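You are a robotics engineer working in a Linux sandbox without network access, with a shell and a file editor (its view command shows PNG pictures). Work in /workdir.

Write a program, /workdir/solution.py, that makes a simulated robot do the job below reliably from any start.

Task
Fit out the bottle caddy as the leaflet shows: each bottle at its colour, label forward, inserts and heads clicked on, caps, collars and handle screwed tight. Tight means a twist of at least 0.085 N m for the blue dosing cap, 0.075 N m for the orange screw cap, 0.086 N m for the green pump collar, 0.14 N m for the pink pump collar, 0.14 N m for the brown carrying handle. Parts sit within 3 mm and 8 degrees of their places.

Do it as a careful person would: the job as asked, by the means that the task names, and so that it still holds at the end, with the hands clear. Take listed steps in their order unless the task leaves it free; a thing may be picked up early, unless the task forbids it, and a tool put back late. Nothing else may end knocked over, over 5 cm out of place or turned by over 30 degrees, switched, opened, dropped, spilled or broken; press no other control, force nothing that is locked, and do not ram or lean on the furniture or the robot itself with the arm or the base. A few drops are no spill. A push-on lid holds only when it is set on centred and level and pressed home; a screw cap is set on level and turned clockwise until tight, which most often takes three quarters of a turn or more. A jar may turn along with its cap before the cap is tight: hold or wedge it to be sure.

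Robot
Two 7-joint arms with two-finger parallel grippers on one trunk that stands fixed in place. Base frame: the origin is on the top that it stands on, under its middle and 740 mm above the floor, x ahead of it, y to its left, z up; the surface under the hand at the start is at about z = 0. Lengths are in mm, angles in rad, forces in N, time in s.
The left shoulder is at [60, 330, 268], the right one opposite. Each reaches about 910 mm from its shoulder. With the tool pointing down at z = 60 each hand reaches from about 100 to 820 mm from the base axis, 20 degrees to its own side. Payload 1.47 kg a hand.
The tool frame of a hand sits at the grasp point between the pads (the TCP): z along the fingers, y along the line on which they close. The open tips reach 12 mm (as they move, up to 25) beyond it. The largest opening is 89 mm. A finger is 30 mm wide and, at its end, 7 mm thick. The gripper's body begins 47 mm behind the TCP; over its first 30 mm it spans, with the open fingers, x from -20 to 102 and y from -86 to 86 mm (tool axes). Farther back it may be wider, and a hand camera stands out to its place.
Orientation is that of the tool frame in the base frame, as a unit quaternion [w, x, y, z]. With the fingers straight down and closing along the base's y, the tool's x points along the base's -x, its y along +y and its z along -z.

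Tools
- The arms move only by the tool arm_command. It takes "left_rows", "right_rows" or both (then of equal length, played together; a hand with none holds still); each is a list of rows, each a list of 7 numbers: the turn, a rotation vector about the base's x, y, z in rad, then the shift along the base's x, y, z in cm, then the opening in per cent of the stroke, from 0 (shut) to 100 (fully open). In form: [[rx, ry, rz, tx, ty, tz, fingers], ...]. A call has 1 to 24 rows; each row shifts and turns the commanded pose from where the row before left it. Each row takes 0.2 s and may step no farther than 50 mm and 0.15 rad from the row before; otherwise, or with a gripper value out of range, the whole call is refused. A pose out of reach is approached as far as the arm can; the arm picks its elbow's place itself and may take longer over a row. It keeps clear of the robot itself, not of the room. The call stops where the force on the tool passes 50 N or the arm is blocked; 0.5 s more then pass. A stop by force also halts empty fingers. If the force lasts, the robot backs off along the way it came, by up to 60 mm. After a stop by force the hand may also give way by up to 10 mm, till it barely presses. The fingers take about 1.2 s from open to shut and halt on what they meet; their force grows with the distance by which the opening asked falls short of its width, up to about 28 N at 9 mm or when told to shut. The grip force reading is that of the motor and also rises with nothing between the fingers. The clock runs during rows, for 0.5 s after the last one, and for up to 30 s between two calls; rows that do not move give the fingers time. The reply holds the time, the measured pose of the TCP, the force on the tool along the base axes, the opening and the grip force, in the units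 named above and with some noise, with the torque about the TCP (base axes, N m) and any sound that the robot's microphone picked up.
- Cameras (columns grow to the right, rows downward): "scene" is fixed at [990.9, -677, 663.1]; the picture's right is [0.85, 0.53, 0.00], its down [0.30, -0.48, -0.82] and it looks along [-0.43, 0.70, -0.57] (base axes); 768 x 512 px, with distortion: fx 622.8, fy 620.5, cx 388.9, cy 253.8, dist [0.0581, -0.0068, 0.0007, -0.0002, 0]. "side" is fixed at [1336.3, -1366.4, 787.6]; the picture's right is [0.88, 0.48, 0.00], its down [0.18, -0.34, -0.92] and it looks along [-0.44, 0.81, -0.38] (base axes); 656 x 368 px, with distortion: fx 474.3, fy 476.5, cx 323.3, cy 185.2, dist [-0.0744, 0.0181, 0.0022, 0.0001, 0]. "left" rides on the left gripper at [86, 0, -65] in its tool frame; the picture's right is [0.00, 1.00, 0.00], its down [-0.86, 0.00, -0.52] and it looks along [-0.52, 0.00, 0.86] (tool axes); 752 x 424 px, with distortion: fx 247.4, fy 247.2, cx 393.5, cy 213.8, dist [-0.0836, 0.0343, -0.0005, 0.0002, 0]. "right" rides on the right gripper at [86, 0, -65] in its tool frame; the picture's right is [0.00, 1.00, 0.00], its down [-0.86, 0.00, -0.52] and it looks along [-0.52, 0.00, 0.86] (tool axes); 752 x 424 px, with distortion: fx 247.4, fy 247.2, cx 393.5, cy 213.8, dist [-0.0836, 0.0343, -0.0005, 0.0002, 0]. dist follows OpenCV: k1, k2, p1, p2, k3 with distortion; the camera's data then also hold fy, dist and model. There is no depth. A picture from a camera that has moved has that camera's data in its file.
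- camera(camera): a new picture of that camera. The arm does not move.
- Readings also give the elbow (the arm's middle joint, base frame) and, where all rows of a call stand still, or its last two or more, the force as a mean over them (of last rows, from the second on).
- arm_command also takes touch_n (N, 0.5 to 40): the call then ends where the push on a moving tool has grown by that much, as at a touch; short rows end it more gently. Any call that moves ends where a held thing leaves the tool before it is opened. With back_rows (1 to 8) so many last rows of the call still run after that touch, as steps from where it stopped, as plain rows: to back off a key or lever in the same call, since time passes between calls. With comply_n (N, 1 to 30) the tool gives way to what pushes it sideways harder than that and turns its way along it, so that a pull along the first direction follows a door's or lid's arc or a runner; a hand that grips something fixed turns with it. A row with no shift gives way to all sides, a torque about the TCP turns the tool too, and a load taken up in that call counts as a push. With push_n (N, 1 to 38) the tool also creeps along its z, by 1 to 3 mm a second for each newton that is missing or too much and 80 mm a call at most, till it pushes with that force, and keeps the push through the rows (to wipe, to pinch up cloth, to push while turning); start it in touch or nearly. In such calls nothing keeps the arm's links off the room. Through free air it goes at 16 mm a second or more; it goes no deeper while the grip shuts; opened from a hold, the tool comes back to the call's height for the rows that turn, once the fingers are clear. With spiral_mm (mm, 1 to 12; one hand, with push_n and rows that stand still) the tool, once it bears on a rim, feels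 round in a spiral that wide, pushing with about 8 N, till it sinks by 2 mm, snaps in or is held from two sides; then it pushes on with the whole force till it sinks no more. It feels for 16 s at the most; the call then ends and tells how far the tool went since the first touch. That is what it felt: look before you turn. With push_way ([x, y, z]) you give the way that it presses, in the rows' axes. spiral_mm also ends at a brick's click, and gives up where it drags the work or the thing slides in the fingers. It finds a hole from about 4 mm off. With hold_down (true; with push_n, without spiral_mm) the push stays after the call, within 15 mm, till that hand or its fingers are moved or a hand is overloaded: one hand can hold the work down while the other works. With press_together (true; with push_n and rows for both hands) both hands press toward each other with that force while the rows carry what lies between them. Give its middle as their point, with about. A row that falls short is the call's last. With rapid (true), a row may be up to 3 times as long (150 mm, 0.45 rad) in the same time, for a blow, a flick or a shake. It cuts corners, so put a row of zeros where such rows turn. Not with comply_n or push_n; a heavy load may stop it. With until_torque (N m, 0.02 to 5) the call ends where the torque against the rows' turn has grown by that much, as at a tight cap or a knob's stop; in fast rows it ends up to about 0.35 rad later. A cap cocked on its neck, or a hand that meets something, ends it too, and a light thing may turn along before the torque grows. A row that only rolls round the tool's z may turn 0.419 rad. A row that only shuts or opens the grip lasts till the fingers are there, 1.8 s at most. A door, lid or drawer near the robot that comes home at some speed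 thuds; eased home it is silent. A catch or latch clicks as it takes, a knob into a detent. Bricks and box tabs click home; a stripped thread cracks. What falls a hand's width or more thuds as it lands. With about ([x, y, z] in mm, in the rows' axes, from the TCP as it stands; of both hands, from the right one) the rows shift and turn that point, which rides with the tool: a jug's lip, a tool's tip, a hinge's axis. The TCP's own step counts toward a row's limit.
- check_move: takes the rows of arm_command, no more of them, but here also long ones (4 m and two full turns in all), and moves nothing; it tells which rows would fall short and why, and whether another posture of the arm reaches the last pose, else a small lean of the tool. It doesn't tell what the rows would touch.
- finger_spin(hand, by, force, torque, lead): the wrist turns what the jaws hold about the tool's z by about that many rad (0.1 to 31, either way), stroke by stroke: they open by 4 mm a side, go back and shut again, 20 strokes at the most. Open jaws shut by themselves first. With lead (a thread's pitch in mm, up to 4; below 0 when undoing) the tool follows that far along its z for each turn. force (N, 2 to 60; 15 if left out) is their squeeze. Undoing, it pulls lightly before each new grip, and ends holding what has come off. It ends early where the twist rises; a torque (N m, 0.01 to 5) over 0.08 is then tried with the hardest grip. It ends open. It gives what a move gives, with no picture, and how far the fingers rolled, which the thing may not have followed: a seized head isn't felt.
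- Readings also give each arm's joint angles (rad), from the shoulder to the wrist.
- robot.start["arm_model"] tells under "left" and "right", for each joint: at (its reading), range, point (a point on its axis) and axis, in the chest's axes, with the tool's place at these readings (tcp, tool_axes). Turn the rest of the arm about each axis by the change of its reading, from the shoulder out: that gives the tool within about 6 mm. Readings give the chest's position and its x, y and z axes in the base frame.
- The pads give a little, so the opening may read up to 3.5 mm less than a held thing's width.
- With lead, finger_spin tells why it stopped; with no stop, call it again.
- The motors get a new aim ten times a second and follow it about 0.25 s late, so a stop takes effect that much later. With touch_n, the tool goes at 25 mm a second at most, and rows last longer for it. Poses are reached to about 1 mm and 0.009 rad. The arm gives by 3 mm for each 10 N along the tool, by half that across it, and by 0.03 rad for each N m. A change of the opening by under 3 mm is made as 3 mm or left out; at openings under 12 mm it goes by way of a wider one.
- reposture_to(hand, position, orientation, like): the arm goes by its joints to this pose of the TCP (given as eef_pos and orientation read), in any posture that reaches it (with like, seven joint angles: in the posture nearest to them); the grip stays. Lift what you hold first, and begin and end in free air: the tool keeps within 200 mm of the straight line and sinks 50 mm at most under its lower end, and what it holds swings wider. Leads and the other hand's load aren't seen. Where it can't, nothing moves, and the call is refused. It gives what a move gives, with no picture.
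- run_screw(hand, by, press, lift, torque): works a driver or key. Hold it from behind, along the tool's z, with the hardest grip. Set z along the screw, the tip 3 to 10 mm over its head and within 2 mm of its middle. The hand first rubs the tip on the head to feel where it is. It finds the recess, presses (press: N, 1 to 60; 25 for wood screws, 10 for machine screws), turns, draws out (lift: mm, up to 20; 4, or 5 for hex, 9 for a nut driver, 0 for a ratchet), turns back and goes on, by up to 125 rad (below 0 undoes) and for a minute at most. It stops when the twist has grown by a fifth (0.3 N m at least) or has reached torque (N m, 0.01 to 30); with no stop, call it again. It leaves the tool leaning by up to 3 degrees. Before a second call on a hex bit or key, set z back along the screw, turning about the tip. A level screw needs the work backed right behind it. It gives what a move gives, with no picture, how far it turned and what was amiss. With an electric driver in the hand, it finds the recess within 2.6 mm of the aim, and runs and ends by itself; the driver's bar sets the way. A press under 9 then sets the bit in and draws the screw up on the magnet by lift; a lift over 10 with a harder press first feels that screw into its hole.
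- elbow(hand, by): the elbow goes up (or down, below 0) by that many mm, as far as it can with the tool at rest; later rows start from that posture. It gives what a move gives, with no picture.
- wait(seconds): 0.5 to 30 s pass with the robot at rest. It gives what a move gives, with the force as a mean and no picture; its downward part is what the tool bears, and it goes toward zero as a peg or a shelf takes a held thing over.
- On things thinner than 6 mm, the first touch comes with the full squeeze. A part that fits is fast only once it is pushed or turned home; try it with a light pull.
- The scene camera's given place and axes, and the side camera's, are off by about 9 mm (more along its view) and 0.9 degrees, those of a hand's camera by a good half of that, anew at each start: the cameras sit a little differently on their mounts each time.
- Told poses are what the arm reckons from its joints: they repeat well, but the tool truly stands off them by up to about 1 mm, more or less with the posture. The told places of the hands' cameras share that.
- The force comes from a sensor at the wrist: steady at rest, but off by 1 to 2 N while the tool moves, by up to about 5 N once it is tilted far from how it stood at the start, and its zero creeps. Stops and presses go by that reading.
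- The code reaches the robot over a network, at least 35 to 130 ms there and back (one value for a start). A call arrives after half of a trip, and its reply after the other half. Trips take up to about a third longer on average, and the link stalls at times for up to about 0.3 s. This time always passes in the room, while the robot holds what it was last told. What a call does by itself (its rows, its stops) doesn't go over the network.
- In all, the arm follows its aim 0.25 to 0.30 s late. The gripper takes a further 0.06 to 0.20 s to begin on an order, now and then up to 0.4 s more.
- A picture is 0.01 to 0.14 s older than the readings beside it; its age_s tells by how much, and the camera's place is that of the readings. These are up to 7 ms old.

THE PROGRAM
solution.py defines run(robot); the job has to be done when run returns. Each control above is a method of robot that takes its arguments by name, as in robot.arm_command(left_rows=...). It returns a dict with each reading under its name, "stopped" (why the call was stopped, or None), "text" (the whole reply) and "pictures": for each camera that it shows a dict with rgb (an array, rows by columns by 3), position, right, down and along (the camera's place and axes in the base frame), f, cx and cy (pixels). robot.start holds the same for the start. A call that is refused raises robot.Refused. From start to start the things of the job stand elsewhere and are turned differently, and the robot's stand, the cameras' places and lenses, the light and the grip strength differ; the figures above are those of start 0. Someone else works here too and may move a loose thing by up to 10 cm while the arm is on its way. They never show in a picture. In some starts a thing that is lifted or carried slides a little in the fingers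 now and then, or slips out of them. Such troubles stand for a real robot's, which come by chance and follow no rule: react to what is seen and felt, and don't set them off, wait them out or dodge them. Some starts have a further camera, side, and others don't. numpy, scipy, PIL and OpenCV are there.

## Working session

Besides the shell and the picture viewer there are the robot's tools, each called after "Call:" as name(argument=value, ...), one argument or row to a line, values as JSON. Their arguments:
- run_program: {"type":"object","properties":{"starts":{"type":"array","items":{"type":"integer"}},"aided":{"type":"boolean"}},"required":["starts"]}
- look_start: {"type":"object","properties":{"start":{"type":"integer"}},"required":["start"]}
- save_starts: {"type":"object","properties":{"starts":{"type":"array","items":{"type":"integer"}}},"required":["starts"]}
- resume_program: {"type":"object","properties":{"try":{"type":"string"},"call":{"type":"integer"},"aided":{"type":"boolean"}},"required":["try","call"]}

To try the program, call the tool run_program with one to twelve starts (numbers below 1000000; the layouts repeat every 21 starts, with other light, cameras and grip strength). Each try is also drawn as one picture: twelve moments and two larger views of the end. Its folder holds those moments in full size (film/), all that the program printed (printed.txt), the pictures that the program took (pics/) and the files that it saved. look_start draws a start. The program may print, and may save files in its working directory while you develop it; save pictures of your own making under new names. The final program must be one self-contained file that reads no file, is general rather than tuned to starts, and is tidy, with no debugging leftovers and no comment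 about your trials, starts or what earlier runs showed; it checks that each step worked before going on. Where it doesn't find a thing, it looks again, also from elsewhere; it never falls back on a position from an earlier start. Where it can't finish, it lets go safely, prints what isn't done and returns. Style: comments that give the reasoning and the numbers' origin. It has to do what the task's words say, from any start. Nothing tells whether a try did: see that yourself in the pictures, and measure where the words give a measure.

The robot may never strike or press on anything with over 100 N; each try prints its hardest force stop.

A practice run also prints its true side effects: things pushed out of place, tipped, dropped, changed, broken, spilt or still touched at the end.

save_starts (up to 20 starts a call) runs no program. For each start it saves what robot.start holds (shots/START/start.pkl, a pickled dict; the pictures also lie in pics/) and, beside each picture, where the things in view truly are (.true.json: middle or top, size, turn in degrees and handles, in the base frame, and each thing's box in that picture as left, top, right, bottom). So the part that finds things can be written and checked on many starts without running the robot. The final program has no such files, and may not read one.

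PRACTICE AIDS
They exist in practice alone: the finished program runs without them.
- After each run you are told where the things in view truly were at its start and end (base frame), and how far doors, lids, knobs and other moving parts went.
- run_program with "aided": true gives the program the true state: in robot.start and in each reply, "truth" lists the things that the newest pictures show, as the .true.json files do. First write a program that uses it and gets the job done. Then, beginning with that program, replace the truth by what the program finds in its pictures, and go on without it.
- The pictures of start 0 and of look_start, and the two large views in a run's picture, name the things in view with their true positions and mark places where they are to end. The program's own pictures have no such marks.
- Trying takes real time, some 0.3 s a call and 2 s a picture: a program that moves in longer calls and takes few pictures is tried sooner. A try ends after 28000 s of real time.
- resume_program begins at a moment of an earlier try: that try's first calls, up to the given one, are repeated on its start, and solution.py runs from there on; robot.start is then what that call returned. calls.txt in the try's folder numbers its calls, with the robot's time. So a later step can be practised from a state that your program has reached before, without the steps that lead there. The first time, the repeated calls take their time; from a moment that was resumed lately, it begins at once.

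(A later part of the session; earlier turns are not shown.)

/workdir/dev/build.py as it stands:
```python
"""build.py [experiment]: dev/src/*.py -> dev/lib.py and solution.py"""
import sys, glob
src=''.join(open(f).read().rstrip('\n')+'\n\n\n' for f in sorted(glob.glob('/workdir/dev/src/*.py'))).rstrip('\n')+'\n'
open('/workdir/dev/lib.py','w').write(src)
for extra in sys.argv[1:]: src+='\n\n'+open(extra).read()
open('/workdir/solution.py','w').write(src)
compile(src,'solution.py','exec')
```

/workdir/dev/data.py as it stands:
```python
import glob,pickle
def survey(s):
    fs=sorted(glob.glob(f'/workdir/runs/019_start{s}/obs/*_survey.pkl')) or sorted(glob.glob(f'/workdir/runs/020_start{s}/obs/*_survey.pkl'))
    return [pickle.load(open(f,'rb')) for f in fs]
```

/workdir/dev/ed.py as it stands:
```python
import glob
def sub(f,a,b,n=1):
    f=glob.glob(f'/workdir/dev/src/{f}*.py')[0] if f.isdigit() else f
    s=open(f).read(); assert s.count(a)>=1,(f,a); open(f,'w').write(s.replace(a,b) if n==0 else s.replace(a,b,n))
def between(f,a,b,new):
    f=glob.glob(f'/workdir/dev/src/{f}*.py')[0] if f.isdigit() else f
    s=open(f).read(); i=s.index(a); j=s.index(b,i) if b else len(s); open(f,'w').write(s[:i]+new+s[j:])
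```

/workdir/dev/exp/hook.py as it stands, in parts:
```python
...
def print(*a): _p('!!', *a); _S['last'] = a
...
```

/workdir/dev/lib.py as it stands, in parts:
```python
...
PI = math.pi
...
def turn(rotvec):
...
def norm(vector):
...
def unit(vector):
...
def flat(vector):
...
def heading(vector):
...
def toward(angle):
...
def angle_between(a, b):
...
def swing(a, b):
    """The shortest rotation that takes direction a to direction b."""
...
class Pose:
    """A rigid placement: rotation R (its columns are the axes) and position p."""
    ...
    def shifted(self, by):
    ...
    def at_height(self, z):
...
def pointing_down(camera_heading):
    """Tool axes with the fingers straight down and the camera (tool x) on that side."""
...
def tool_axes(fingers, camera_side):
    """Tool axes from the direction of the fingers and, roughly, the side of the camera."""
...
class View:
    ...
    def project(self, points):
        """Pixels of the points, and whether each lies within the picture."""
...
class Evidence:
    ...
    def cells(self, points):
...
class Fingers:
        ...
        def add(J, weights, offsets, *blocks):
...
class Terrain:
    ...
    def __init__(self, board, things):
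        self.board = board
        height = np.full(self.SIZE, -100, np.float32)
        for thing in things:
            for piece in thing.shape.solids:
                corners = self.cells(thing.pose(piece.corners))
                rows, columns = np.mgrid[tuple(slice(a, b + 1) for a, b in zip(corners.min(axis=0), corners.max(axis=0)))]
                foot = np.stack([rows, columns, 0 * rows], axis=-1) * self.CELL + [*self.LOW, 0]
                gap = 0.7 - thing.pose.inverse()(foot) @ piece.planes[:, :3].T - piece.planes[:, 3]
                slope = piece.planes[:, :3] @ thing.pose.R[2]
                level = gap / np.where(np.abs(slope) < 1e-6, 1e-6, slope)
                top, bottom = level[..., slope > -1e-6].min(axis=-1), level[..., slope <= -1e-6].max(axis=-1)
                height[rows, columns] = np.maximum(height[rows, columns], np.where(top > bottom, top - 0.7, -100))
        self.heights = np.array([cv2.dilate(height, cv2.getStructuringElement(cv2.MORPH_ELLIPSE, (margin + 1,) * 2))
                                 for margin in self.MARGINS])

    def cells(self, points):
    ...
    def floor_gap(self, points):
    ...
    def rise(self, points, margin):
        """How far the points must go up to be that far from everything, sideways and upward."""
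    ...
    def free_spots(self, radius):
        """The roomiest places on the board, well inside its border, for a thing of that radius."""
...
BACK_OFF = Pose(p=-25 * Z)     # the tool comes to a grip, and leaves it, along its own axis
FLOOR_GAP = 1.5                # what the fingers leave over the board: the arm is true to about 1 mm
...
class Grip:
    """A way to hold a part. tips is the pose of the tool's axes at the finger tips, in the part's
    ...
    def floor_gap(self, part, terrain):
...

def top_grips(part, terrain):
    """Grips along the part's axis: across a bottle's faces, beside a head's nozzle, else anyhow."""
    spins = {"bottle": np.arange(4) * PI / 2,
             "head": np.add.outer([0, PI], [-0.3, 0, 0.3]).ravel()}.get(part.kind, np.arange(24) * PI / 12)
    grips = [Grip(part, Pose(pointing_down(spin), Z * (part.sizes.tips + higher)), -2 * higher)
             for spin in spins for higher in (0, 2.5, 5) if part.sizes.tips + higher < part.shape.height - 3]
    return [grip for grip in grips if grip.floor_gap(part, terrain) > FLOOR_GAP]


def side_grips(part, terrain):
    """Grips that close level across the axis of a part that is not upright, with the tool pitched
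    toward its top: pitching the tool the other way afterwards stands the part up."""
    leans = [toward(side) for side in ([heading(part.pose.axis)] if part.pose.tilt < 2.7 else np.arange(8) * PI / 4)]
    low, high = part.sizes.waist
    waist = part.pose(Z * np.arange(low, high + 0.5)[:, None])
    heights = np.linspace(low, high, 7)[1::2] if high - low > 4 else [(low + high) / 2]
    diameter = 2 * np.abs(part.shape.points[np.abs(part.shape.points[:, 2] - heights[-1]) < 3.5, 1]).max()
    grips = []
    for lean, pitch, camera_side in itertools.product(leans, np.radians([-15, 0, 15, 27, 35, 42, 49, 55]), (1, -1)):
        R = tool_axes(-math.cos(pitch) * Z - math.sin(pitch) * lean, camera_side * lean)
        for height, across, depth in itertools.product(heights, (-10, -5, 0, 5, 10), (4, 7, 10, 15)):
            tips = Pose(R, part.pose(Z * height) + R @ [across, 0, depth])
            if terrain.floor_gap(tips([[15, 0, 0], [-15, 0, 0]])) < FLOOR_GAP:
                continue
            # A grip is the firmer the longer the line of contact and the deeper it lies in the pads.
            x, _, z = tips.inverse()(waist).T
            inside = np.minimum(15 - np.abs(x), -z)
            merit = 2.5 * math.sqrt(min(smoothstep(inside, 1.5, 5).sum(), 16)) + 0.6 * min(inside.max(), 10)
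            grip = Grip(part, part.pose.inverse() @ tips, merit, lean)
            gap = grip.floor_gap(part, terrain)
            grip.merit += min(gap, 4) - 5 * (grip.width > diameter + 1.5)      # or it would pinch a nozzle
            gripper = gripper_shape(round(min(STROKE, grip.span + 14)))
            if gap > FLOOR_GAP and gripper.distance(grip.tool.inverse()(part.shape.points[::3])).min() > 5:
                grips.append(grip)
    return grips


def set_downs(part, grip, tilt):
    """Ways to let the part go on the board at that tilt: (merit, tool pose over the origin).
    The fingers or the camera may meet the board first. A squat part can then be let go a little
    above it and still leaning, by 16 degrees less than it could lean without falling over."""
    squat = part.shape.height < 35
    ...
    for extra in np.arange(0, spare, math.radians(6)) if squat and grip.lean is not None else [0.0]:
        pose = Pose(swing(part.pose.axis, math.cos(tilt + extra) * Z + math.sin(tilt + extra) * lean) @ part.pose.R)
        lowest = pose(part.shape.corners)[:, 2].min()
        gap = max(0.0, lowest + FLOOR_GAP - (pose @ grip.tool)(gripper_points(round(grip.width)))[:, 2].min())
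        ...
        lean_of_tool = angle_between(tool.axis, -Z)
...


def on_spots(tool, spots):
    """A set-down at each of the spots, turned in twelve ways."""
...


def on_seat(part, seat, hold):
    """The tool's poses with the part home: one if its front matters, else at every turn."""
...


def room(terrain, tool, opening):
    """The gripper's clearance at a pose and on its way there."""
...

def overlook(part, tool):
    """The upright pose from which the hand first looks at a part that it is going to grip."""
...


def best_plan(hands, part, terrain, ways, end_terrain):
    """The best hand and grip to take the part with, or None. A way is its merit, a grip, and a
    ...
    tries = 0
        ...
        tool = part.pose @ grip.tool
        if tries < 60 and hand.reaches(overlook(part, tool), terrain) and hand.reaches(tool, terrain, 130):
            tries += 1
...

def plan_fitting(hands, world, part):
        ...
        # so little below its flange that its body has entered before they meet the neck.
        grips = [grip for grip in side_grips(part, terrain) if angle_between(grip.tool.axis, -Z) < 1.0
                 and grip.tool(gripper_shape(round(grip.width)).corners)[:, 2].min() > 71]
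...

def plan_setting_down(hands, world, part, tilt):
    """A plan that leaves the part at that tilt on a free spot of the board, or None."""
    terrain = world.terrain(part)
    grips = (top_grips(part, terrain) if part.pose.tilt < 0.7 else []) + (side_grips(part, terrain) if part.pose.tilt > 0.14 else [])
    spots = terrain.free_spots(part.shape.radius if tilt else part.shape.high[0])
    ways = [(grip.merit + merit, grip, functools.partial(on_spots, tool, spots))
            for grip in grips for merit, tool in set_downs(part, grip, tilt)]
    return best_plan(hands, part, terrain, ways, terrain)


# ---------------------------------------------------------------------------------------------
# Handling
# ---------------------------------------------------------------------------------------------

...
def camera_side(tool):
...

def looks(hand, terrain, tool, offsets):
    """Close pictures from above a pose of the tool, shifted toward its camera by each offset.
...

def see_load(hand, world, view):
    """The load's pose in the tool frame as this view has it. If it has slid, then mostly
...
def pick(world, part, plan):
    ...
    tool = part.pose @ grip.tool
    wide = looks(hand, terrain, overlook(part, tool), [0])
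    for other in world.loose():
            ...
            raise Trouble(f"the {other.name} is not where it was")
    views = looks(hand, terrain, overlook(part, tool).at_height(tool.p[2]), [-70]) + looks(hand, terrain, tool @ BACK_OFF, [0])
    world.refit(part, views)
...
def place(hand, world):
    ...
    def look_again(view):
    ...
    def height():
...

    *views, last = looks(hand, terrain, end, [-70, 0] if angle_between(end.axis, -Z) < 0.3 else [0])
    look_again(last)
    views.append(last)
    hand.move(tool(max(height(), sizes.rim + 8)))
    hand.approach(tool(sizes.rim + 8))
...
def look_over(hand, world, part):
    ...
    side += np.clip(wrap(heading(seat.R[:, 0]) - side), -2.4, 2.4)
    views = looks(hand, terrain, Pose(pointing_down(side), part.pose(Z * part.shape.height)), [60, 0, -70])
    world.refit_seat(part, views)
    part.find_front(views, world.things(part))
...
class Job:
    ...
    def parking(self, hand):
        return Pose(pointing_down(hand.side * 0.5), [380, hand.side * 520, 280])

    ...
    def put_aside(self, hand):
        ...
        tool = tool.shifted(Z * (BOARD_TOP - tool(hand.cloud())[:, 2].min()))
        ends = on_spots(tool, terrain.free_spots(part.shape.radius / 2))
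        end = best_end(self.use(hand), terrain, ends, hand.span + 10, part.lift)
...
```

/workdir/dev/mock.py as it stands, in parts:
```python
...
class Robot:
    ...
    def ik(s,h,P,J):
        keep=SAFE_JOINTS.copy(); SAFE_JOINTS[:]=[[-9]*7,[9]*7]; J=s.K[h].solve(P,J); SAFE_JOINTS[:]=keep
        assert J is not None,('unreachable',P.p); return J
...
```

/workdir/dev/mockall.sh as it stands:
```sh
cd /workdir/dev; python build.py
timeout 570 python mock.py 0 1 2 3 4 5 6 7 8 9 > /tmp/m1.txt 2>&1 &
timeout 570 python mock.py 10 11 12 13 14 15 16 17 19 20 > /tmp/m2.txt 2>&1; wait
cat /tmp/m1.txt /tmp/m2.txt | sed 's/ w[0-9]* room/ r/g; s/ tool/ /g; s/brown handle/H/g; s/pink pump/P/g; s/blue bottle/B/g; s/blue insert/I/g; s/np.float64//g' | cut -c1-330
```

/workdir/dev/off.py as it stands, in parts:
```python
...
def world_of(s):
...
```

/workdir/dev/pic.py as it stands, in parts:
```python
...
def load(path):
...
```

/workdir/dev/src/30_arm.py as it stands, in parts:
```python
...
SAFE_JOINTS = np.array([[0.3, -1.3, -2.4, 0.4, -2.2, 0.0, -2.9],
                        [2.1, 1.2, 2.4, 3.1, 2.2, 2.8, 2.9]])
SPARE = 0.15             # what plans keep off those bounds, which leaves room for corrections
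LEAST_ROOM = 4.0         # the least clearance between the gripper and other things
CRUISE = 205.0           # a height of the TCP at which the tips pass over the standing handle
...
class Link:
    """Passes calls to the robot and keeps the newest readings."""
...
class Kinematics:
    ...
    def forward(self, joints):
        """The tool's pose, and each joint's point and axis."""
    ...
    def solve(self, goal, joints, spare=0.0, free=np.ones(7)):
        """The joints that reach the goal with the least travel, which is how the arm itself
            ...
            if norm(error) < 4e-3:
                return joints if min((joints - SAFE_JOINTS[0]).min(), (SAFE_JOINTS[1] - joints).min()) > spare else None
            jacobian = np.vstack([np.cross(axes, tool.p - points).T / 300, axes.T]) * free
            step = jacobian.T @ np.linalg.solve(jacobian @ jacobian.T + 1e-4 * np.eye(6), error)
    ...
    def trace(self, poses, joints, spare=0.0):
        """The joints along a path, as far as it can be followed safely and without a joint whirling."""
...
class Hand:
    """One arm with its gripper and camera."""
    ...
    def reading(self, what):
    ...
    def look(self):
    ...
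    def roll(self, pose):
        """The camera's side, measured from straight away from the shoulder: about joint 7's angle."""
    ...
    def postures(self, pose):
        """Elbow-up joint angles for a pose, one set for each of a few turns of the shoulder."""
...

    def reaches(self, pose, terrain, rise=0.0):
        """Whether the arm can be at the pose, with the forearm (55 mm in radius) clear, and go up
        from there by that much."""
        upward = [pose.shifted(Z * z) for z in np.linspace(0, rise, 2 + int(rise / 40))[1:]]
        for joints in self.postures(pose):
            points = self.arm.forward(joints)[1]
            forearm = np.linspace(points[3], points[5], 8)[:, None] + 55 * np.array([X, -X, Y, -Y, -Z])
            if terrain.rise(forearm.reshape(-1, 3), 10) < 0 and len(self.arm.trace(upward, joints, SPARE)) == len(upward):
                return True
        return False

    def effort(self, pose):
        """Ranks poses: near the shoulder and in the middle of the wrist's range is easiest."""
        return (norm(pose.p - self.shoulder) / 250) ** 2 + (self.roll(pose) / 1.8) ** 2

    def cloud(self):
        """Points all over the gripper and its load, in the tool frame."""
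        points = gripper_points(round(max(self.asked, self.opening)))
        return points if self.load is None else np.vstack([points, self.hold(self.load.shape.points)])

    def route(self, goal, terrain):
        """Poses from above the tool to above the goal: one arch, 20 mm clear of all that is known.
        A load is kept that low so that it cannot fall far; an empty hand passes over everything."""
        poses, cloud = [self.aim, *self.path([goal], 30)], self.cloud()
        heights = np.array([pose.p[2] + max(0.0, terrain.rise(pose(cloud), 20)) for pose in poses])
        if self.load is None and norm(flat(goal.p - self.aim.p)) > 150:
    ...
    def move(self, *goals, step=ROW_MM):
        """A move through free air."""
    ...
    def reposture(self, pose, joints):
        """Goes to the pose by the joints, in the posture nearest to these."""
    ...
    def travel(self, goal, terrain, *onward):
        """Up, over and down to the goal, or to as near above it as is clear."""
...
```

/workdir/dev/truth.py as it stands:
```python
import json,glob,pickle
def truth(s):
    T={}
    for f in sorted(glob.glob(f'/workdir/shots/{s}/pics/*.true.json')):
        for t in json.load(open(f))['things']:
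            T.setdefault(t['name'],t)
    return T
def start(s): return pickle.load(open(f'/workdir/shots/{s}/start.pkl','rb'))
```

View /tmp/a.png

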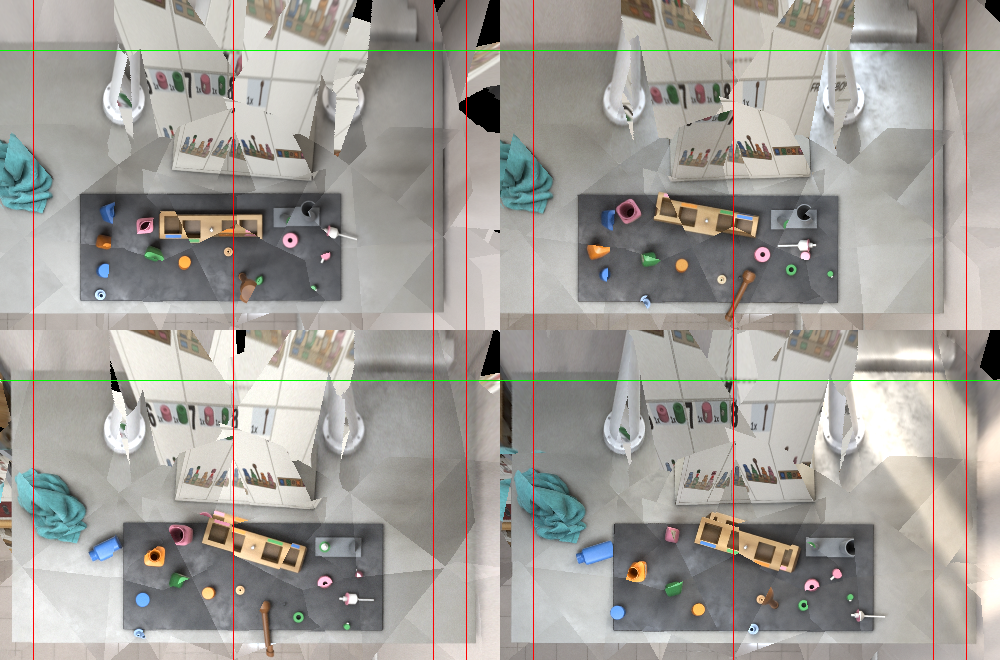

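```bash
cd /workdir/dev
python - <<'EOF'
from ed import *
sub('30','''SPARE = 0.15 ''','''# The table stands in a corner, with walls from x = -120 and y = 630 on; the arm's bend stands out
# by 130 mm from the elbow, upward and outward.
ELBOW_BACK, ELBOW_OUT, WALL = -45.0, 470.0, 600.0
SPARE = 0.15 ''')
sub('30','''                return joints if min((joints - SAFE_JOINTS[0]).min(), (SAFE_JOINTS[1] - joints).min()) > spare else None
''','''                margins = np.r_[joints - SAFE_JOINTS[0], SAFE_JOINTS[1] - joints,
                                (points[3, 0] - ELBOW_BACK) / 100, (ELBOW_OUT - abs(points[3, 1])) / 100]
                return joints if margins.min() > spare else None
''')
sub('60','Pose(pointing_down(hand.side * 0.5), [380, hand.side * 520, 280])','Pose(pointing_down(0), [410, hand.side * 450, 280])')
sub('40','''        self.heights = np.array(''','''        height[:, self.cells(WALL * Y)[1]:] = 1e3
        self.heights = np.array(''')
sub('mock.py','keep=SAFE_JOINTS.copy(); SAFE_JOINTS[:]=[[-9]*7,[9]*7]; J=s.K[h].solve(P,J); SAFE_JOINTS[:]=keep','J=s.K[h].solve(P,J,-9)')
EOF
python build.py exp/hook.py; python mock.py 11 1 | cut -c1-400
```

```text
blue bottle: the blue bottle did not come to rest where it can be gripped
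blue bottle: the blue bottle did not come to rest where it can be gripped
FAIL Trouble('the blue bottle could not be fitted')
11 t453 cpu16 6 100 398 j1 0.44 j7 2.42  
blue bottle: the blue bottle did not come to rest where it can be gripped
blue bottle: the blue bottle did not come to rest where it can be gripped
FAIL Trouble('the blue bottle could not be fitted')
1 t486 cpu14 21 93 408 j1 0.32 j7 2.54  
```

```bash
cd /workdir/dev; cat > a_.py <<'EOF'
from off import *
w,hands,views=world_of(11)
L=[v for v in views if v.hand.name=='left'][:4]
ims=[]
for v in L:
    im=np.ascontiguousarray(v.rgb[...,::-1])
    for a,b,c in (([-120,-600,0],[-120,630,0],(0,0,255)),([-120,630,0],[690,630,0],(0,0,255)),([-120,630,0],[-120,630,500],(0,255,0)),([-120,630,200],[690,630,200],(0,255,255)),([-120,-600,200],[-120,630,200],(0,255,255))):
        px,ok=v.project(np.linspace(a,b,60))
        for p in px[ok]: cv2.circle(im,tuple(p.astype(int)),1,c,-1)
    ims.append(im)
cv2.imwrite('/tmp/a.png',cv2.resize(np.vstack([np.hstack(ims[:2]),np.hstack(ims[2:])]),None,fx=.8,fy=.8,interpolation=cv2.INTER_AREA))
EOF
python a_.py
```

```text
(no output)
```

View /tmp/a.png

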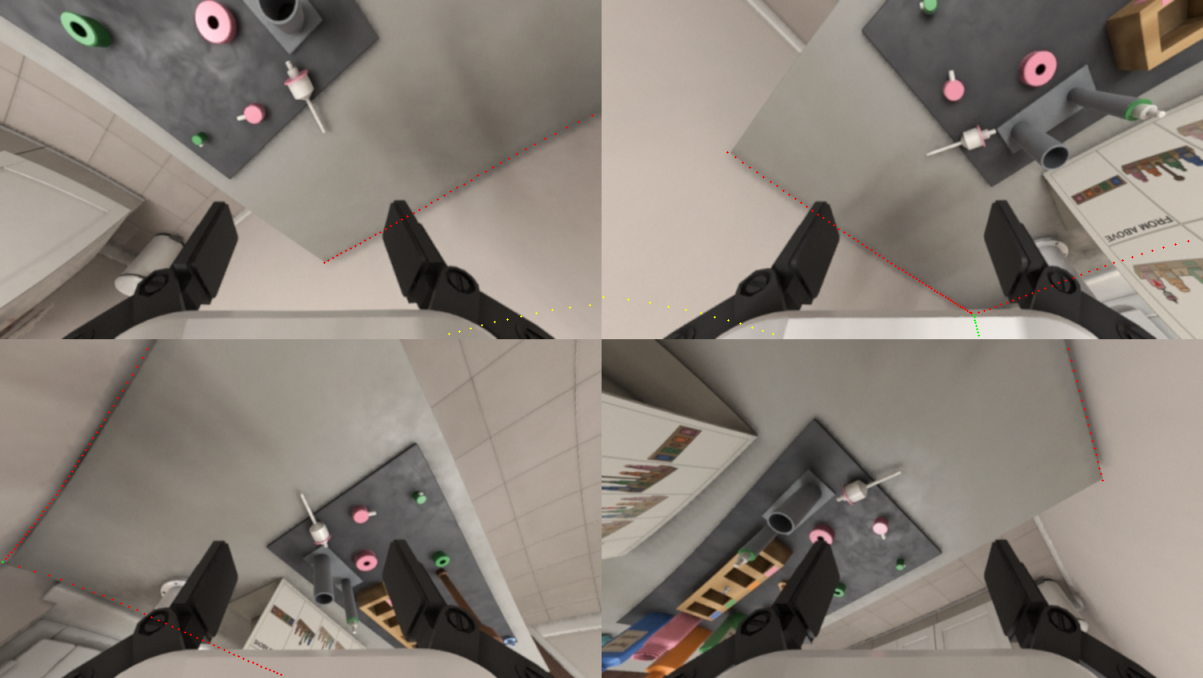

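```bash
cd /workdir/dev; python - <<'EOF'
from ed import *
between('30','# The table stands in a corner','SPARE = 0.15','''# The table stands in a corner, with a wall from x = -130 back and one from y = 630 on, and a shelf
# from y = -690 on. The elbow's housing stands out by 60 mm backward and by 130 mm outward.
ELBOW_LOW, ELBOW_HIGH, WALL = np.array([-55, -530]), np.array([1000, 470]), 600.0
''')
sub('30','''                                (points[3, 0] - ELBOW_BACK) / 100, (ELBOW_OUT - abs(points[3, 1])) / 100]''',
'''                                (points[3, :2] - ELBOW_LOW) / 100, (ELBOW_HIGH - points[3, :2]) / 100]''')
between('30','    def reaches(','    def effort(','''    def reaches(self, pose, terrain, rise=0.0):
        """Whether the arm can be at the pose, with the forearm (55 mm in radius) clear, and go up
        from there by that much. Failing takes long, so it is remembered for all poses close by."""
        key = (self.name, *np.rint(pose.p / 20), *np.rint(pose.R.ravel() * 10), round(rise / 40))
        upward = [pose.shifted(Z * z) for z in np.linspace(0, rise, 2 + int(rise / 40))[1:]]
        for joints in self.postures(pose) if key not in terrain.unreachable and norm(pose.p - self.shoulder) < 910 else ():
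            points = self.arm.forward(joints)[1]
            forearm = np.linspace(points[3], points[5], 8)[:, None] + 55 * np.array([X, -X, Y, -Y, -Z])
            if terrain.rise(forearm.reshape(-1, 3), 10) < 0 and len(self.arm.trace(upward, joints, SPARE)) == len(upward):
                return True
        terrain.unreachable.add(key)
        return False

    def vantage(self, pose, terrain):
        """The pose, raised clear of the things and, if need be, drawn toward the middle of the
        arm's range (450 mm from the shoulder); or None."""
        radial = flat(pose.p - self.shoulder)
        for shift in range(0, 200, 30):
            drawn = pose.shifted(unit(radial) * math.copysign(shift, 450 - norm(radial)))
            drawn = drawn.shifted(Z * max(0.0, terrain.rise(drawn(self.cloud()), 20)))
            if self.reaches(drawn, terrain):
                return drawn
        return None

''')
sub('40','''        self.board = board
''','''        self.board, self.unreachable = board, set()
''')
between('50','def looks(','def see_load(','''def look_from(hand, terrain, poses):
    """Pictures from the poses, or from as near to them as the hand can get."""
    views = []
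    for pose in poses:
        if pose := hand.vantage(pose, terrain):
            hand.travel(pose, terrain)
            views.append(hand.look())
    return views


def look_over_tool(hand, terrain, tool):
    """A picture from as close above a pose of the tool as is clear, on the way down to it."""
    hand.travel(tool, terrain, tool)
    return hand.look()


def camera_above(tool):
    """The pose drawn back so that its camera looks straight down on the place; an error in height
    then does not move what it sees."""
    return tool.shifted(-70 * camera_side(tool))


def look_round(hand, terrain, centre, offset):
    """Pictures from four sides, starting with the side that the wrist is nearer to."""
    sides = heading(centre - hand.shoulder) + np.array([2.4, 0.8, -0.8, -2.4]) * math.copysign(1, hand.roll(hand.aim))
    return look_from(hand, terrain, [Pose(pointing_down(side), centre + offset * toward(side)) for side in sides])


''')
sub('50','wide = looks(hand, terrain, overlook(part, tool), [0])','''upright = Pose(pointing_down(heading(tool.R[:, 0])), part.middle)
    wide = look_from(hand, terrain, [upright.at_height(CRUISE)])''')
sub('50','views = looks(hand, terrain, overlook(part, tool).at_height(tool.p[2]), [-70]) + looks(hand, terrain, tool @ BACK_OFF, [0])',
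 'views = [*look_from(hand, terrain, [camera_above(upright)]), look_over_tool(hand, terrain, tool @ BACK_OFF)]')
sub('50','''    *views, last = looks(hand, terrain, end, [-70, 0] if angle_between(end.axis, -Z) < 0.3 else [0])
    look_again(last)
    views.append(last)
''','''    views = look_from(hand, terrain, [camera_above(end)] if angle_between(end.axis, -Z) < 0.3 else [])
    look_again(last := look_over_tool(hand, terrain, end))
    views.append(last)
''')
sub('50','''    views = looks(hand, terrain, Pose(pointing_down(side), part.pose(Z * part.shape.height)), [60, 0, -70])
''','''    above = Pose(pointing_down(side), part.pose(Z * part.shape.height))
    views = look_from(hand, terrain, [above.shifted(60 * toward(side)), above, camera_above(above)])
''')
between('45','def top_grips(','def side_grips(','''def top_grips(part, terrain):
    """Grips along the part's axis: across a bottle's faces, else at any turn. A head is held
    beside its nozzle, or at need squarely across it, but not askew on it."""
    grips = []
    for spin, higher in itertools.product(range(0, 360, 90 if part.kind == "bottle" else 15), (0, 2.5, 5)):
        grip = Grip(part, Pose(pointing_down(math.radians(spin)), Z * (part.sizes.tips + higher)), -2 * higher)
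        on_nozzle = part.kind == "head" and grip.width > 2 * part.shape.high[1] + 0.5
        grip.merit -= 5 * on_nozzle
        if (part.sizes.tips + higher < part.shape.height - 3 and not (on_nozzle and spin % 180 != 90)
                and grip.floor_gap(part, terrain) > FLOOR_GAP):
            grips.append(grip)
    return grips


''')
sub('45','def side_grips(part, terrain):','def side_grips(part, terrain, low, high):')
sub('45','''    low, high = part.sizes.waist
''','')
between('45','    heights = np.linspace(low','    grips = []\n    for lean','''    heights = np.linspace(low, high, 2 * min(5, 1 + (high - low) // 5) + 1)[1::2]
''')
sub('45','np.radians([-15, 0, 15, 27, 35, 42, 49, 55])','np.radians([-30, -15, 0, 15, 27, 35, 42, 49, 55])')
sub('45','''            grip.merit += min(gap, 4) - 5 * (grip.width > diameter + 1.5)      # or it would pinch a nozzle
''','''            grip.merit += min(gap, 4) - 5 * (part.kind == "head" and grip.width > 2 * part.shape.high[1] + 1.5)
''')
sub('45','''    """Ways to let the part go on the board at that tilt: (merit, tool pose over the origin).
''','''    """Ways to let the part go on the board, tilted so far toward x: (merit, tool pose over the origin).
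''')
sub('45','''        pose = Pose(swing(part.pose.axis, math.cos(tilt + extra) * Z + math.sin(tilt + extra) * lean) @ part.pose.R)
''','''        R = turn(-Z * heading(lean)) @ part.pose.R
        pose = Pose(swing(R[:, 2], turn(Y * (tilt + extra)) @ Z) @ R)
''')
between('45','def on_spots(','def on_seat(','''def free_places(terrain, radius):
    """The free spots of the board, each turned in twelve ways."""
    return [Pose(turn(Z * side), flat(spot)) for spot in terrain.free_spots(radius) for side in np.arange(12) * PI / 6]


def on_places(tool, places):
    return [place @ tool for place in places]


def suits_pitched_grip(hands, terrain, place):
    """Whether a part that lies at the place, with its top toward x, could be taken at 45 degrees."""
    tools = [place @ Pose(tool_axes(-Z - X, side * X), [x, 0, 35]) for side in (1, -1) for x in (30,)]
    return any(room(terrain, tool, 50) > 10 and hand.reaches(tool, terrain, 130) for tool in tools for hand in hands)


''')
between('45','def overlook(','def best_plan(','')
sub('45','if tries < 60 and hand.reaches(overlook(part, tool), terrain) and hand.reaches(tool, terrain, 130):','if tries < 60 and hand.reaches(tool, terrain, 90):')
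sub('45','side_grips(part, terrain) if angle_between','side_grips(part, terrain, *part.sizes.waist) if angle_between')
between('45','def plan_setting_down(',None,'''def plan_setting_down(hands, world, part, tilt):
    """A plan that leaves the part at that tilt on a free spot of the board, or None. A long part
    that stays lying may be taken almost anywhere along it."""
    terrain, height = world.terrain(part), round(part.shape.height)
    waist = (height // 2 if part.kind == "pump" else 10, height - 10) if tilt and height > 50 else part.sizes.waist
    grips = top_grips(part, terrain) if part.pose.tilt < 0.7 else []
    grips += side_grips(part, terrain, *waist) if part.pose.tilt > 0.14 else []
    places = free_places(terrain, part.shape.radius if tilt else part.shape.high[0])
    places = [place for place in places if not tilt or suits_pitched_grip(hands, terrain, place)]
    ways = [(grip.merit + merit, grip, functools.partial(on_places, tool, places))
            for grip in grips for merit, tool in set_downs(part, grip, tilt)]
    return best_plan(hands, part, terrain, ways, terrain)
''')
sub('45','''    tools = [place @ Pose(tool_axes(-Z - X, side * X), [x, 0, 35]) for side in (1, -1) for x in (30,)]''','''    tools = [place @ Pose(tool_axes(-Z - X, side * X), [30, 0, 35]) for side in (1, -1)]''')
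sub('60','ends = on_spots(tool, terrain.free_spots(part.shape.radius / 2))','ends = on_places(tool, free_places(terrain, part.shape.radius / 2))')
EOF
bash mockall.sh
```

```text
0 t1574 cpu34 23 244 1184 j1 0.29 j7 2.76  B t90 r 35>55 r20; I t29 r 0>23 r20; P t84 l 49>35 r15; H t82 l 42>40 r20
B: the B did not come to rest where it can be gripped
B: the B did not come to rest where it can be gripped
FAIL Trouble('the B could not be fitted')
1 t478 cpu10 13 100 413 j1 0.32 j7 2.60  
2 t1569 cpu43 21 235 1169 j1 0.32 j7 2.76 {('pink head', 'P'): (1.7)} P t83 l 55>28 r16; H t85 l 27>58 r14
P: the left arm has no safe posture for a move
P: the left arm has no safe posture for a move
FAIL Trouble('the P could not be fitted')
3 t938 cpu23 29 169 759 j1 0.31 j7 2.82  B t90 l 0>0 r14; B t90 r 55>35 r20; I t39 r 15>42 r20; P t83 l 27>56 r10; P t83 l 27>56 r10
4 t1459 cpu29 17 226 1117 j1 0.32 j7 2.75  B t90 r 35>55 r20; P t85 l 49>36 r11
B: the right arm has no safe posture for a move
B: the right arm has no safe posture for a move
FAIL Trouble('the B could not be fitted')
5 t141 cpu2 13 22 99 j1 0.39 j7 2.36  
6 t1407 cpu28 15 216 1068 j1 0.31 j7 2.78  P t84 l 49>35 r18; H t83 r 27>56 r15
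7 t1522 cpu31 19 240 1168 j1 0.30 j7 2.75  I t25 r 0>19 r20; P t83 l 27>56 r20; green head t91 l 27>40 r20; H t84 r 55>29 r20
8 t1474 cpu32 14 226 1115 j1 0.39 j7 2.75  P t84 l 27>57 r20; H t91 l 0>0 r20; H t91 l 55>36 r14
B: no way was found to grip the B
B: no way was found to grip the B
FAIL Trouble('the B could not be fitted')
9 t100 cpu2 5 20 75 j1 0.79 j7 2.38  
H: the left arm has no safe posture for a move
H: the left arm has no safe posture for a move
FAIL Trouble('the H could not be fitted')
10 t1265 cpu25 18 229 1031 j1 0.31 j7 2.74  B t91 l 42>49 r10; I t41 r 15>50 r20; P t84 l 35>49 r20; H t85 l 35>50 r12
B: the right arm has no safe posture for a move
B: the right arm has no safe posture for a move
FAIL Trouble('the B could not be fitted')
11 t142 cpu2 15 22 102 j1 0.39 j7 2.36  
12 t1501 cpu30 15 240 1160 j1 0.31 j7 2.76  I t66 l 0>36 r20; P t84 l 27>57 r20; pink head t26 l 0>26 r20; H t87 r 55>32 r14
13 t1708 cpu48 24 274 1311 j1 0.28 j7 2.77  orange bottle t90 r 0>0 r20; orange bottle t90 r 35>55 r20; I t25 r 0>13 r20; P t91 l 0>0 r20; P t91 r 35>56 r20; H t91 l 0>0 r20; H t91 l 55>36 r20
B: no way was found to grip the B
B: no way was found to grip the B
FAIL Trouble('the B could not be fitted')
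14 t100 cpu2 3 20 72 j1 0.79 j7 2.39  
missing P
B: the right arm has no safe posture for a move
B: the right arm has no safe posture for a move
FAIL Trouble('the B could not be fitted')
15 t268 cpu4 8 53 221 j1 0.40 j7 2.36  
B: no way was found to grip the B
B: no way was found to grip the B
FAIL Trouble('the B could not be fitted')
16 t100 cpu2 5 20 75 j1 0.79 j7 2.38  
17 t1653 cpu37 28 264 1278 j1 0.33 j7 2.83  B t90 r 55>35 r20; I t26 r 0>14 r20; P t84 l 27>57 r20; green head t89 l 55>16 r20; H t91 l 0>0 r14; H t91 l 49>42 r20
B: the right arm has no safe posture for a move
B: the right arm has no safe posture for a move
FAIL Trouble('the B could not be fitted')
19 t283 cpu4 14 53 232 j1 0.35 j7 2.39  
P: the left arm has no safe posture for a move
P: the left arm has no safe posture for a move
FAIL Trouble('the P could not be fitted')
20 t922 cpu23 20 168 745 j1 0.39 j7 2.71  B t90 r 15>15 r20; B t90 l 55>35 r20; I t35 l 15>38 r20; P t85 l 35>50 r15
```

```bash
cd /workdir/dev; cat > a_.py <<'EOF'
from off import *
for s in range(21):
    T=truth(s); L=[t for n,t in T.items() if 'leaf' in n or 'sheet' in n or 'instr' in n]
    b=T['blue bottle']
    try: P=pickle.load(open(f'/workdir/dev/cache/w{s}.pkl','rb'))[0]['leaflet']; c=P([[-148.5,-210,257],[-148.5,210,257]])[:,:2].round().astype(int).ravel()
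    except: c=None
    if L:
        t=L[0]; a=np.radians(t['yaw']); m=np.array(t['centre'][:2])-74*np.array([np.sin(a),-np.cos(a)]); e=210*np.array([np.cos(a),np.sin(a)])
        tc=np.r_[m-e,m+e].round().astype(int)
    else: tc=None
    print(s,'est',c,'true',tc,'blue',np.array(b['centre'],int),b['tilt'])
print(list(T))
EOF
python a_.py
```

```text
0 est [ 111 -170  138  249] true None blue [ 405 -387   22] 90
1 est [ 117 -239  143  180] true None blue [ 321 -370   58] 0
2 est [ 144 -219  131  201] true None blue [ 402 -378   58] 0
3 est [ 145 -194  153  226] true None blue [ 268 -289   22] 90
4 est [ 125 -178  115  242] true None blue [ 417 -419   22] 90
5 est [ 107 -166  144  253] true None blue [ 382 -395   58] 0
6 est [ 100 -233  120  186] true None blue [ 385 -314   58] 0
7 est [ 110 -194  143  225] true None blue [ 363 -363   58] 0
8 est [ 136 -201  118  219] true None blue [ 332 -314   58] 0
9 est [ 144 -223  125  196] true None blue [ 348 -434   58] 0
10 est [ 103 -222  131  197] true None blue [ 252 -343   22] 90
11 est [ 110 -174  143  244] true None blue [ 385 -378   58] 0
12 est [ 124 -238  142  182] true None blue [ 490 -437   58] 0
13 est [ 127 -229  139  191] true None blue [ 405 -315   58] 0
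14 est [ 155 -156  105  261] true None blue [ 340 -408   58] 0
15 est [ 106 -232  114  188] true None blue [ 332 -414   22] 90
16 est [ 144 -281  149  139] true None blue [ 358 -412   58] 0
17 est [ 102 -182  153  235] true None blue [ 415 -415   22] 90
18 est None true None blue [ 462 -336   58] 0
19 est [ 155 -262  122  156] true None blue [ 275 -433   22] 90
20 est [ 105 -194  119  226] true None blue [ 276 -315   22] 90
['wooden bottle caddy', 'blue bottle', 'green bottle', 'orange bottle', 'pink bottle', 'thin spray pump', 'thick foam pump', 'pale blue pour spout', 'blue dosing cap', 'pale orange dropper plug', 'orange screw cap', 'green pump collar', 'green spray head', 'pink pump collar', 'pink foam head', 'brown carrying handle']
```

```bash
cd /workdir/dev; cat > exp/walls.py <<'EOF'
np.set_printoptions(precision=2,suppress=True,linewidth=200)
def run(robot):
    log=open('log.txt','w',buffering=1); link=Link(robot)
    for name in ('right','left'):
        h=Hand(link,name)
        def P(az,r,z): a=-h.side*az; return Pose(pointing_down(a),[*(h.shoulder+r*toward(a))[:2],z])
        def go(tag,poses):
            for p in poses:
                try: h.move(p,step=5)
                except Trouble as e:
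                    print(name,tag,'STOP',h.joints,h.reading('elbow'),h.pose.p,str(e)[-100:-45],[l for l in link.readings['text'].split('\n') if 'leant' in l],file=log); return
            print(name,tag,'ok',h.joints,h.reading('elbow'),h.pose.p,file=log)
        def start(az):
            p=P(az,450,300); h.reposture(p,h.arm.solve(p,[az,0,0,1.9,0,1.3,0],-9,free=np.arange(7)>0))
        start(0.6); go('sweep',[P(a,450,300) for a in np.arange(0.5,-0.6 if name=='right' else -0.25,-0.05)])
        go('back',[P(0.4,450,300)]); start(0.35)
        go('in',[P(0.35,r,310) for r in range(330,190,-10)])
        go('back',[P(0.35,450,310)]); start(0.6)
        go('park',[P(-0.1,400,300)])
EOF
python build.py exp/walls.py
```

```text
(no output)
```

Call:
run_program(
  starts=[16,1,14],
)

```text
start 16: the program ran to its end; ended at 205 s after 90 calls; force stops 0; side effects: none; picture: runs/022_start16/film.png
truly, at the start (base frame, mm): wooden bottle caddy middle [423.0, -62.0, 33.0], turned 92.0 degrees; blue bottle middle [358.0, -412.0, 58.0], turned -51.0 degrees; green bottle middle [504.0, -275.0, 58.0], turned 92.0 degrees; orange bottle middle [469.0, -351.0, 58.0], turned -171.0 degrees; pink bottle middle [404.0, -278.0, 58.0], turned 92.0 degrees; thin spray pump middle [392.0, 152.0, 71.0], turned 92.0 degrees; thick foam pump middle [448.0, 220.0, 20.0], turned -173.0 degrees; pale blue pour spout middle [646.0, -118.0, 19.0], turned 135.0 degrees; blue dosing cap middle [577.0, -355.0, 24.0], turned 85.0 degrees; pale orange dropper plug middle [577.0, -86.0, 17.0], turned 16.0 degrees; orange screw cap middle [536.0, -149.0, 22.0], turned -97.0 degrees; green pump collar middle [624.0, 111.0, 17.0], turned -154.0 degrees; green spray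 head middle [593.0, 293.0, 17.0], turned 24.0 degrees; pink pump collar middle [497.0, 155.0, 17.0], turned 92.0 degrees; pink foam head middle [500.0, 259.0, 17.0], turned -131.0 degrees; brown carrying handle middle [552.0, 12.0, 22.0], turned 52.0 degrees
truly, at the end (base frame, mm): wooden bottle caddy middle [423.0, -62.0, 33.0], turned 92.0 degrees; blue bottle middle [358.0, -412.0, 58.0], turned -51.0 degrees; green bottle middle [504.0, -275.0, 58.0], turned 92.0 degrees; orange bottle middle [469.0, -351.0, 58.0], turned -171.0 degrees; pink bottle middle [404.0, -278.0, 58.0], turned 92.0 degrees; thin spray pump middle [392.0, 152.0, 71.0], turned 92.0 degrees; thick foam pump middle [448.0, 220.0, 20.0], turned -173.0 degrees; pale blue pour spout middle [646.0, -118.0, 19.0], turned 135.0 degrees; blue dosing cap middle [577.0, -355.0, 24.0], turned 85.0 degrees; pale orange dropper plug middle [577.0, -86.0, 17.0], turned 16.0 degrees; orange screw cap middle [536.0, -149.0, 22.0], turned -97.0 degrees; green pump collar middle [624.0, 111.0, 17.0], turned -154.0 degrees; green spray head middle [593.0, 293.0, 17.0], turned 24.0 degrees; pink pump collar middle [497.0, 155.0, 17.0], turned 92.0 degrees; pink foam head middle [500.0, 259.0, 17.0], turned -131.0 degrees; brown carrying handle middle [552.0, 12.0, 22.0], turned 52.0 degrees

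start 1: the program ran to its end; ended at 202 s after 90 calls; force stops 0; side effects: none; picture: runs/022_start1/film.png
truly, at the start (base frame, mm): wooden bottle caddy middle [373.0, -74.0, 33.0], turned 97.0 degrees; blue bottle middle [321.0, -370.0, 58.0], turned 113.0 degrees; green bottle middle [486.0, -283.0, 58.0], turned 90.0 degrees; orange bottle middle [409.0, -451.0, 58.0], turned 112.0 degrees; pink bottle middle [386.0, -283.0, 58.0], turned 90.0 degrees; thin spray pump middle [385.0, 147.0, 71.0], turned 90.0 degrees; thick foam pump middle [504.0, 276.0, 21.0], turned -115.0 degrees; pale blue pour spout middle [613.0, -440.0, 19.0], turned -136.0 degrees; blue dosing cap middle [576.0, -355.0, 24.0], turned 90.0 degrees; pale orange dropper plug middle [481.0, -166.0, 17.0], turned 155.0 degrees; orange screw cap middle [576.0, -210.0, 22.0], turned 90.0 degrees; green pump collar middle [634.0, 67.0, 17.0], turned 77.0 degrees; green spray head middle [578.0, 186.0, 17.0], turned -148.0 degrees; pink pump collar middle [481.0, 94.0, 17.0], turned 101.0 degrees; pink foam head middle [524.0, 200.0, 17.0], turned 113.0 degrees; brown carrying handle middle [593.0, 8.0, 18.0], turned 78.0 degrees
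truly, at the end (base frame, mm): wooden bottle caddy middle [373.0, -74.0, 33.0], turned 97.0 degrees; blue bottle middle [321.0, -370.0, 58.0], turned 113.0 degrees; green bottle middle [486.0, -283.0, 58.0], turned 90.0 degrees; orange bottle middle [409.0, -451.0, 58.0], turned 112.0 degrees; pink bottle middle [386.0, -283.0, 58.0], turned 90.0 degrees; thin spray pump middle [385.0, 147.0, 71.0], turned 90.0 degrees; thick foam pump middle [504.0, 276.0, 21.0], turned -115.0 degrees; pale blue pour spout middle [613.0, -440.0, 19.0], turned -136.0 degrees; blue dosing cap middle [576.0, -355.0, 24.0], turned 90.0 degrees; pale orange dropper plug middle [481.0, -166.0, 17.0], turned 155.0 degrees; orange screw cap middle [576.0, -210.0, 22.0], turned 90.0 degrees; green pump collar middle [634.0, 67.0, 17.0], turned 77.0 degrees; green spray head middle [578.0, 186.0, 17.0], turned -148.0 degrees; pink pump collar middle [481.0, 94.0, 17.0], turned 101.0 degrees; pink foam head middle [524.0, 200.0, 17.0], turned 113.0 degrees; brown carrying handle middle [593.0, 8.0, 18.0], turned 78.0 degrees

start 14: the program ran to its end; ended at 203 s after 90 calls; force stops 0; side effects: none; picture: runs/022_start14/film.png
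truly, at the start (base frame, mm): wooden bottle caddy middle [425.0, -70.0, 33.0], turned 90.0 degrees; blue bottle middle [340.0, -408.0, 58.0], turned -81.0 degrees; green bottle middle [510.0, -266.0, 58.0], turned 148.0 degrees; orange bottle middle [476.0, -370.0, 58.0], turned -42.0 degrees; pink bottle middle [400.0, -285.0, 58.0], turned 90.0 degrees; thin spray pump middle [400.0, 145.0, 71.0], turned 90.0 degrees; thick foam pump middle [498.0, 244.0, 20.0], turned 6.0 degrees; pale blue pour spout middle [659.0, -195.0, 15.0], turned -100.0 degrees; blue dosing cap middle [590.0, -357.0, 24.0], turned 90.0 degrees; pale orange dropper plug middle [535.0, -152.0, 17.0], turned -114.0 degrees; orange screw cap middle [590.0, -212.0, 22.0], turned 90.0 degrees; green pump collar middle [658.0, 159.0, 14.0], turned -69.0 degrees; green spray head middle [611.0, 235.0, 17.0], turned 178.0 degrees; pink pump collar middle [479.0, 131.0, 17.0], turned 51.0 degrees; pink foam head middle [505.0, 323.0, 17.0], turned 5.0 degrees; brown carrying handle middle [529.0, 2.0, 22.0], turned 126.0 degrees
truly, at the end (base frame, mm): wooden bottle caddy middle [425.0, -70.0, 33.0], turned 90.0 degrees; blue bottle middle [340.0, -408.0, 58.0], turned -81.0 degrees; green bottle middle [510.0, -266.0, 58.0], turned 148.0 degrees; orange bottle middle [476.0, -370.0, 58.0], turned -42.0 degrees; pink bottle middle [400.0, -285.0, 58.0], turned 90.0 degrees; thin spray pump middle [400.0, 145.0, 71.0], turned 90.0 degrees; thick foam pump middle [498.0, 244.0, 20.0], turned 6.0 degrees; pale blue pour spout middle [659.0, -195.0, 15.0], turned -100.0 degrees; blue dosing cap middle [590.0, -357.0, 24.0], turned 90.0 degrees; pale orange dropper plug middle [535.0, -152.0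, 17.0], turned -114.0 degrees; orange screw cap middle [590.0, -212.0, 22.0], turned 90.0 degrees; green pump collar middle [658.0, 159.0, 14.0], turned -69.0 degrees; green spray head middle [611.0, 235.0, 17.0], turned 178.0 degrees; pink pump collar middle [479.0, 131.0, 17.0], turned 51.0 degrees; pink foam head middle [505.0, 323.0, 17.0], turned 5.0 degrees; brown carrying handle middle [529.0, 2.0, 22.0], turned 126.0 degrees
```

```bash
cd /workdir; tail -n 20 runs/022_*/log.txt | cut -c1-260
```

```text
==> runs/022_start1/log.txt <==
right sweep ok [ 0.07 -0.12 -0.58  1.94 -0.07  1.3   0.06] [  70.  -358.2  563.8] [ 443.3  -564.71  299.93]
right back ok [ 0.47 -0.09 -0.07  1.94 -0.01  1.3   0.  ] [  83.9 -322.1  565. ] [ 476.9  -157.51  300.23]
right in STOP [ 0.44 -0.92 -0.06  2.52 -0.04  1.56  0.06] [-121.  -419.1  487.1] [ 263.1  -256.01  305.93] d): the arm was blocked (upper arm on something outside ['the right upper arm leant on something, up to 61 N']
right back ok [ 0.44 -0.1  -0.09  1.91 -0.01  1.33  0.01] [  81.9 -324.   564.9] [ 483.6  -176.61  310.83]
right park ok [ 0.25 -0.29 -0.3   2.12 -0.09  1.31  0.07] [  27.9 -353.9  563.2] [ 454.7  -370.41  300.03]
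left sweep ok [ 0.12 -0.1  -0.3   1.94 -0.03  1.3   0.02] [ 81.9 342.8 565.2] [500.51 419.35 300.09]
left back ok [ 0.49 -0.1  -0.09  1.94 -0.01  1.3   0.02] [ 82.9 322.9 564.8] [473.41 154.25 299.99]
left in ok [ 0.45 -0.99 -0.06  2.54 -0.04  1.59  0.06] [-134.9  426.   472. ] [248.11 261.95 310.09]
left back ok [ 0.45 -0.1  -0.1   1.92 -0.    1.32  0.  ] [ 83.1 324.1 564.9] [483.41 176.85 310.29]
left park ok [ 0.26 -0.29 -0.32  2.12 -0.09  1.31  0.09] [ 29.8 355.1 562.7] [455.01 370.15 300.49]

==> runs/022_start14/log.txt <==
right sweep ok [ 0.06 -0.12 -0.58  1.94 -0.07  1.3   0.06] [  71.1 -358.1  564.1] [ 443.99 -564.88  300.02]
right back ok [ 0.46 -0.09 -0.07  1.93 -0.01  1.3   0.  ] [  83.9 -322.   565.1] [ 476.69 -157.68  300.12]
right in STOP [ 0.45 -0.92 -0.07  2.52 -0.05  1.56  0.07] [-120.  -420.9  486.7] [ 261.89 -256.88  305.92] d): the arm was blocked (upper arm on something outside ['the right upper arm leant on something, up to 63 N']
right back ok [ 0.45 -0.1  -0.1   1.91 -0.01  1.33  0.01] [  84.2 -324.   564.9] [ 482.89 -175.88  310.72]
right park ok [ 0.26 -0.29 -0.31  2.12 -0.09  1.3   0.08] [  27.8 -354.8  563. ] [ 455.19 -371.18  300.02]
left sweep ok [ 0.27 -0.1  -0.44  1.94 -0.04  1.3   0.04] [ 82.  347.  564.1] [501.42 418.66 299.6 ]
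left back ok [ 0.52 -0.09 -0.12  1.94 -0.01  1.3   0.01] [ 85.2 322.9 565.1] [474.72 154.46 299.6 ]
left in ok [ 0.34 -0.99  0.01  2.54  0.01  1.59 -0.01] [-143.9  402.1  473. ] [248.12 260.86 309.9 ]
left back ok [ 0.33 -0.1   0.02  1.92  0.    1.33 -0.  ] [ 82.  321.1 565.1] [482.72 176.16 309.8 ]
left park ok [ 0.24 -0.29 -0.3   2.12 -0.08  1.3   0.07] [ 29.1 353.9 563.1] [455.62 370.96 300.4 ]

==> runs/022_start16/log.txt <==
right sweep ok [ 0.12 -0.12 -0.63  1.94 -0.07  1.3   0.06] [  70.1 -359.9  564.1] [ 443.44 -565.23  299.46]
right back ok [ 0.57 -0.1  -0.16  1.94 -0.02  1.29  0.01] [  83.9 -325.1  565.1] [ 476.74 -157.73  299.76]
right in STOP [ 0.44 -0.92 -0.06  2.52 -0.04  1.56  0.06] [-120.8 -418.2  487. ] [ 261.34 -257.33  307.16] d): the arm was blocked (upper arm on something outside ['the right upper arm leant on something, up to 61 N']
right back ok [ 0.44 -0.1  -0.08  1.91 -0.01  1.34  0.01] [  83.1 -324.1  565.1] [ 482.54 -175.83  311.26]
right park ok [ 0.27 -0.29 -0.32  2.12 -0.09  1.3   0.08] [  29. -356.  563.] [ 455.34 -370.33  299.56]
left sweep ok [ 0.17 -0.11 -0.35  1.95 -0.04  1.29  0.04] [ 80.1 345.  565.1] [501.19 418.88 299.59]
left back ok [ 0.43 -0.1  -0.03  1.95 -0.    1.29  0.01] [ 81.  322.2 565. ] [474.19 154.48 299.89]
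left in ok [ 0.33 -0.99  0.01  2.54  0.01  1.59 -0.01] [-145.   401.   472.1] [247.69 261.08 310.59]
left back ok [ 0.32 -0.1   0.04  1.92  0.    1.32  0.  ] [ 81.  320.9 565. ] [482.79 174.68 310.29]
left park ok [ 0.24 -0.29 -0.3   2.12 -0.08  1.3   0.07] [ 29.1 354.  562.9] [455.69 370.08 299.99]
```

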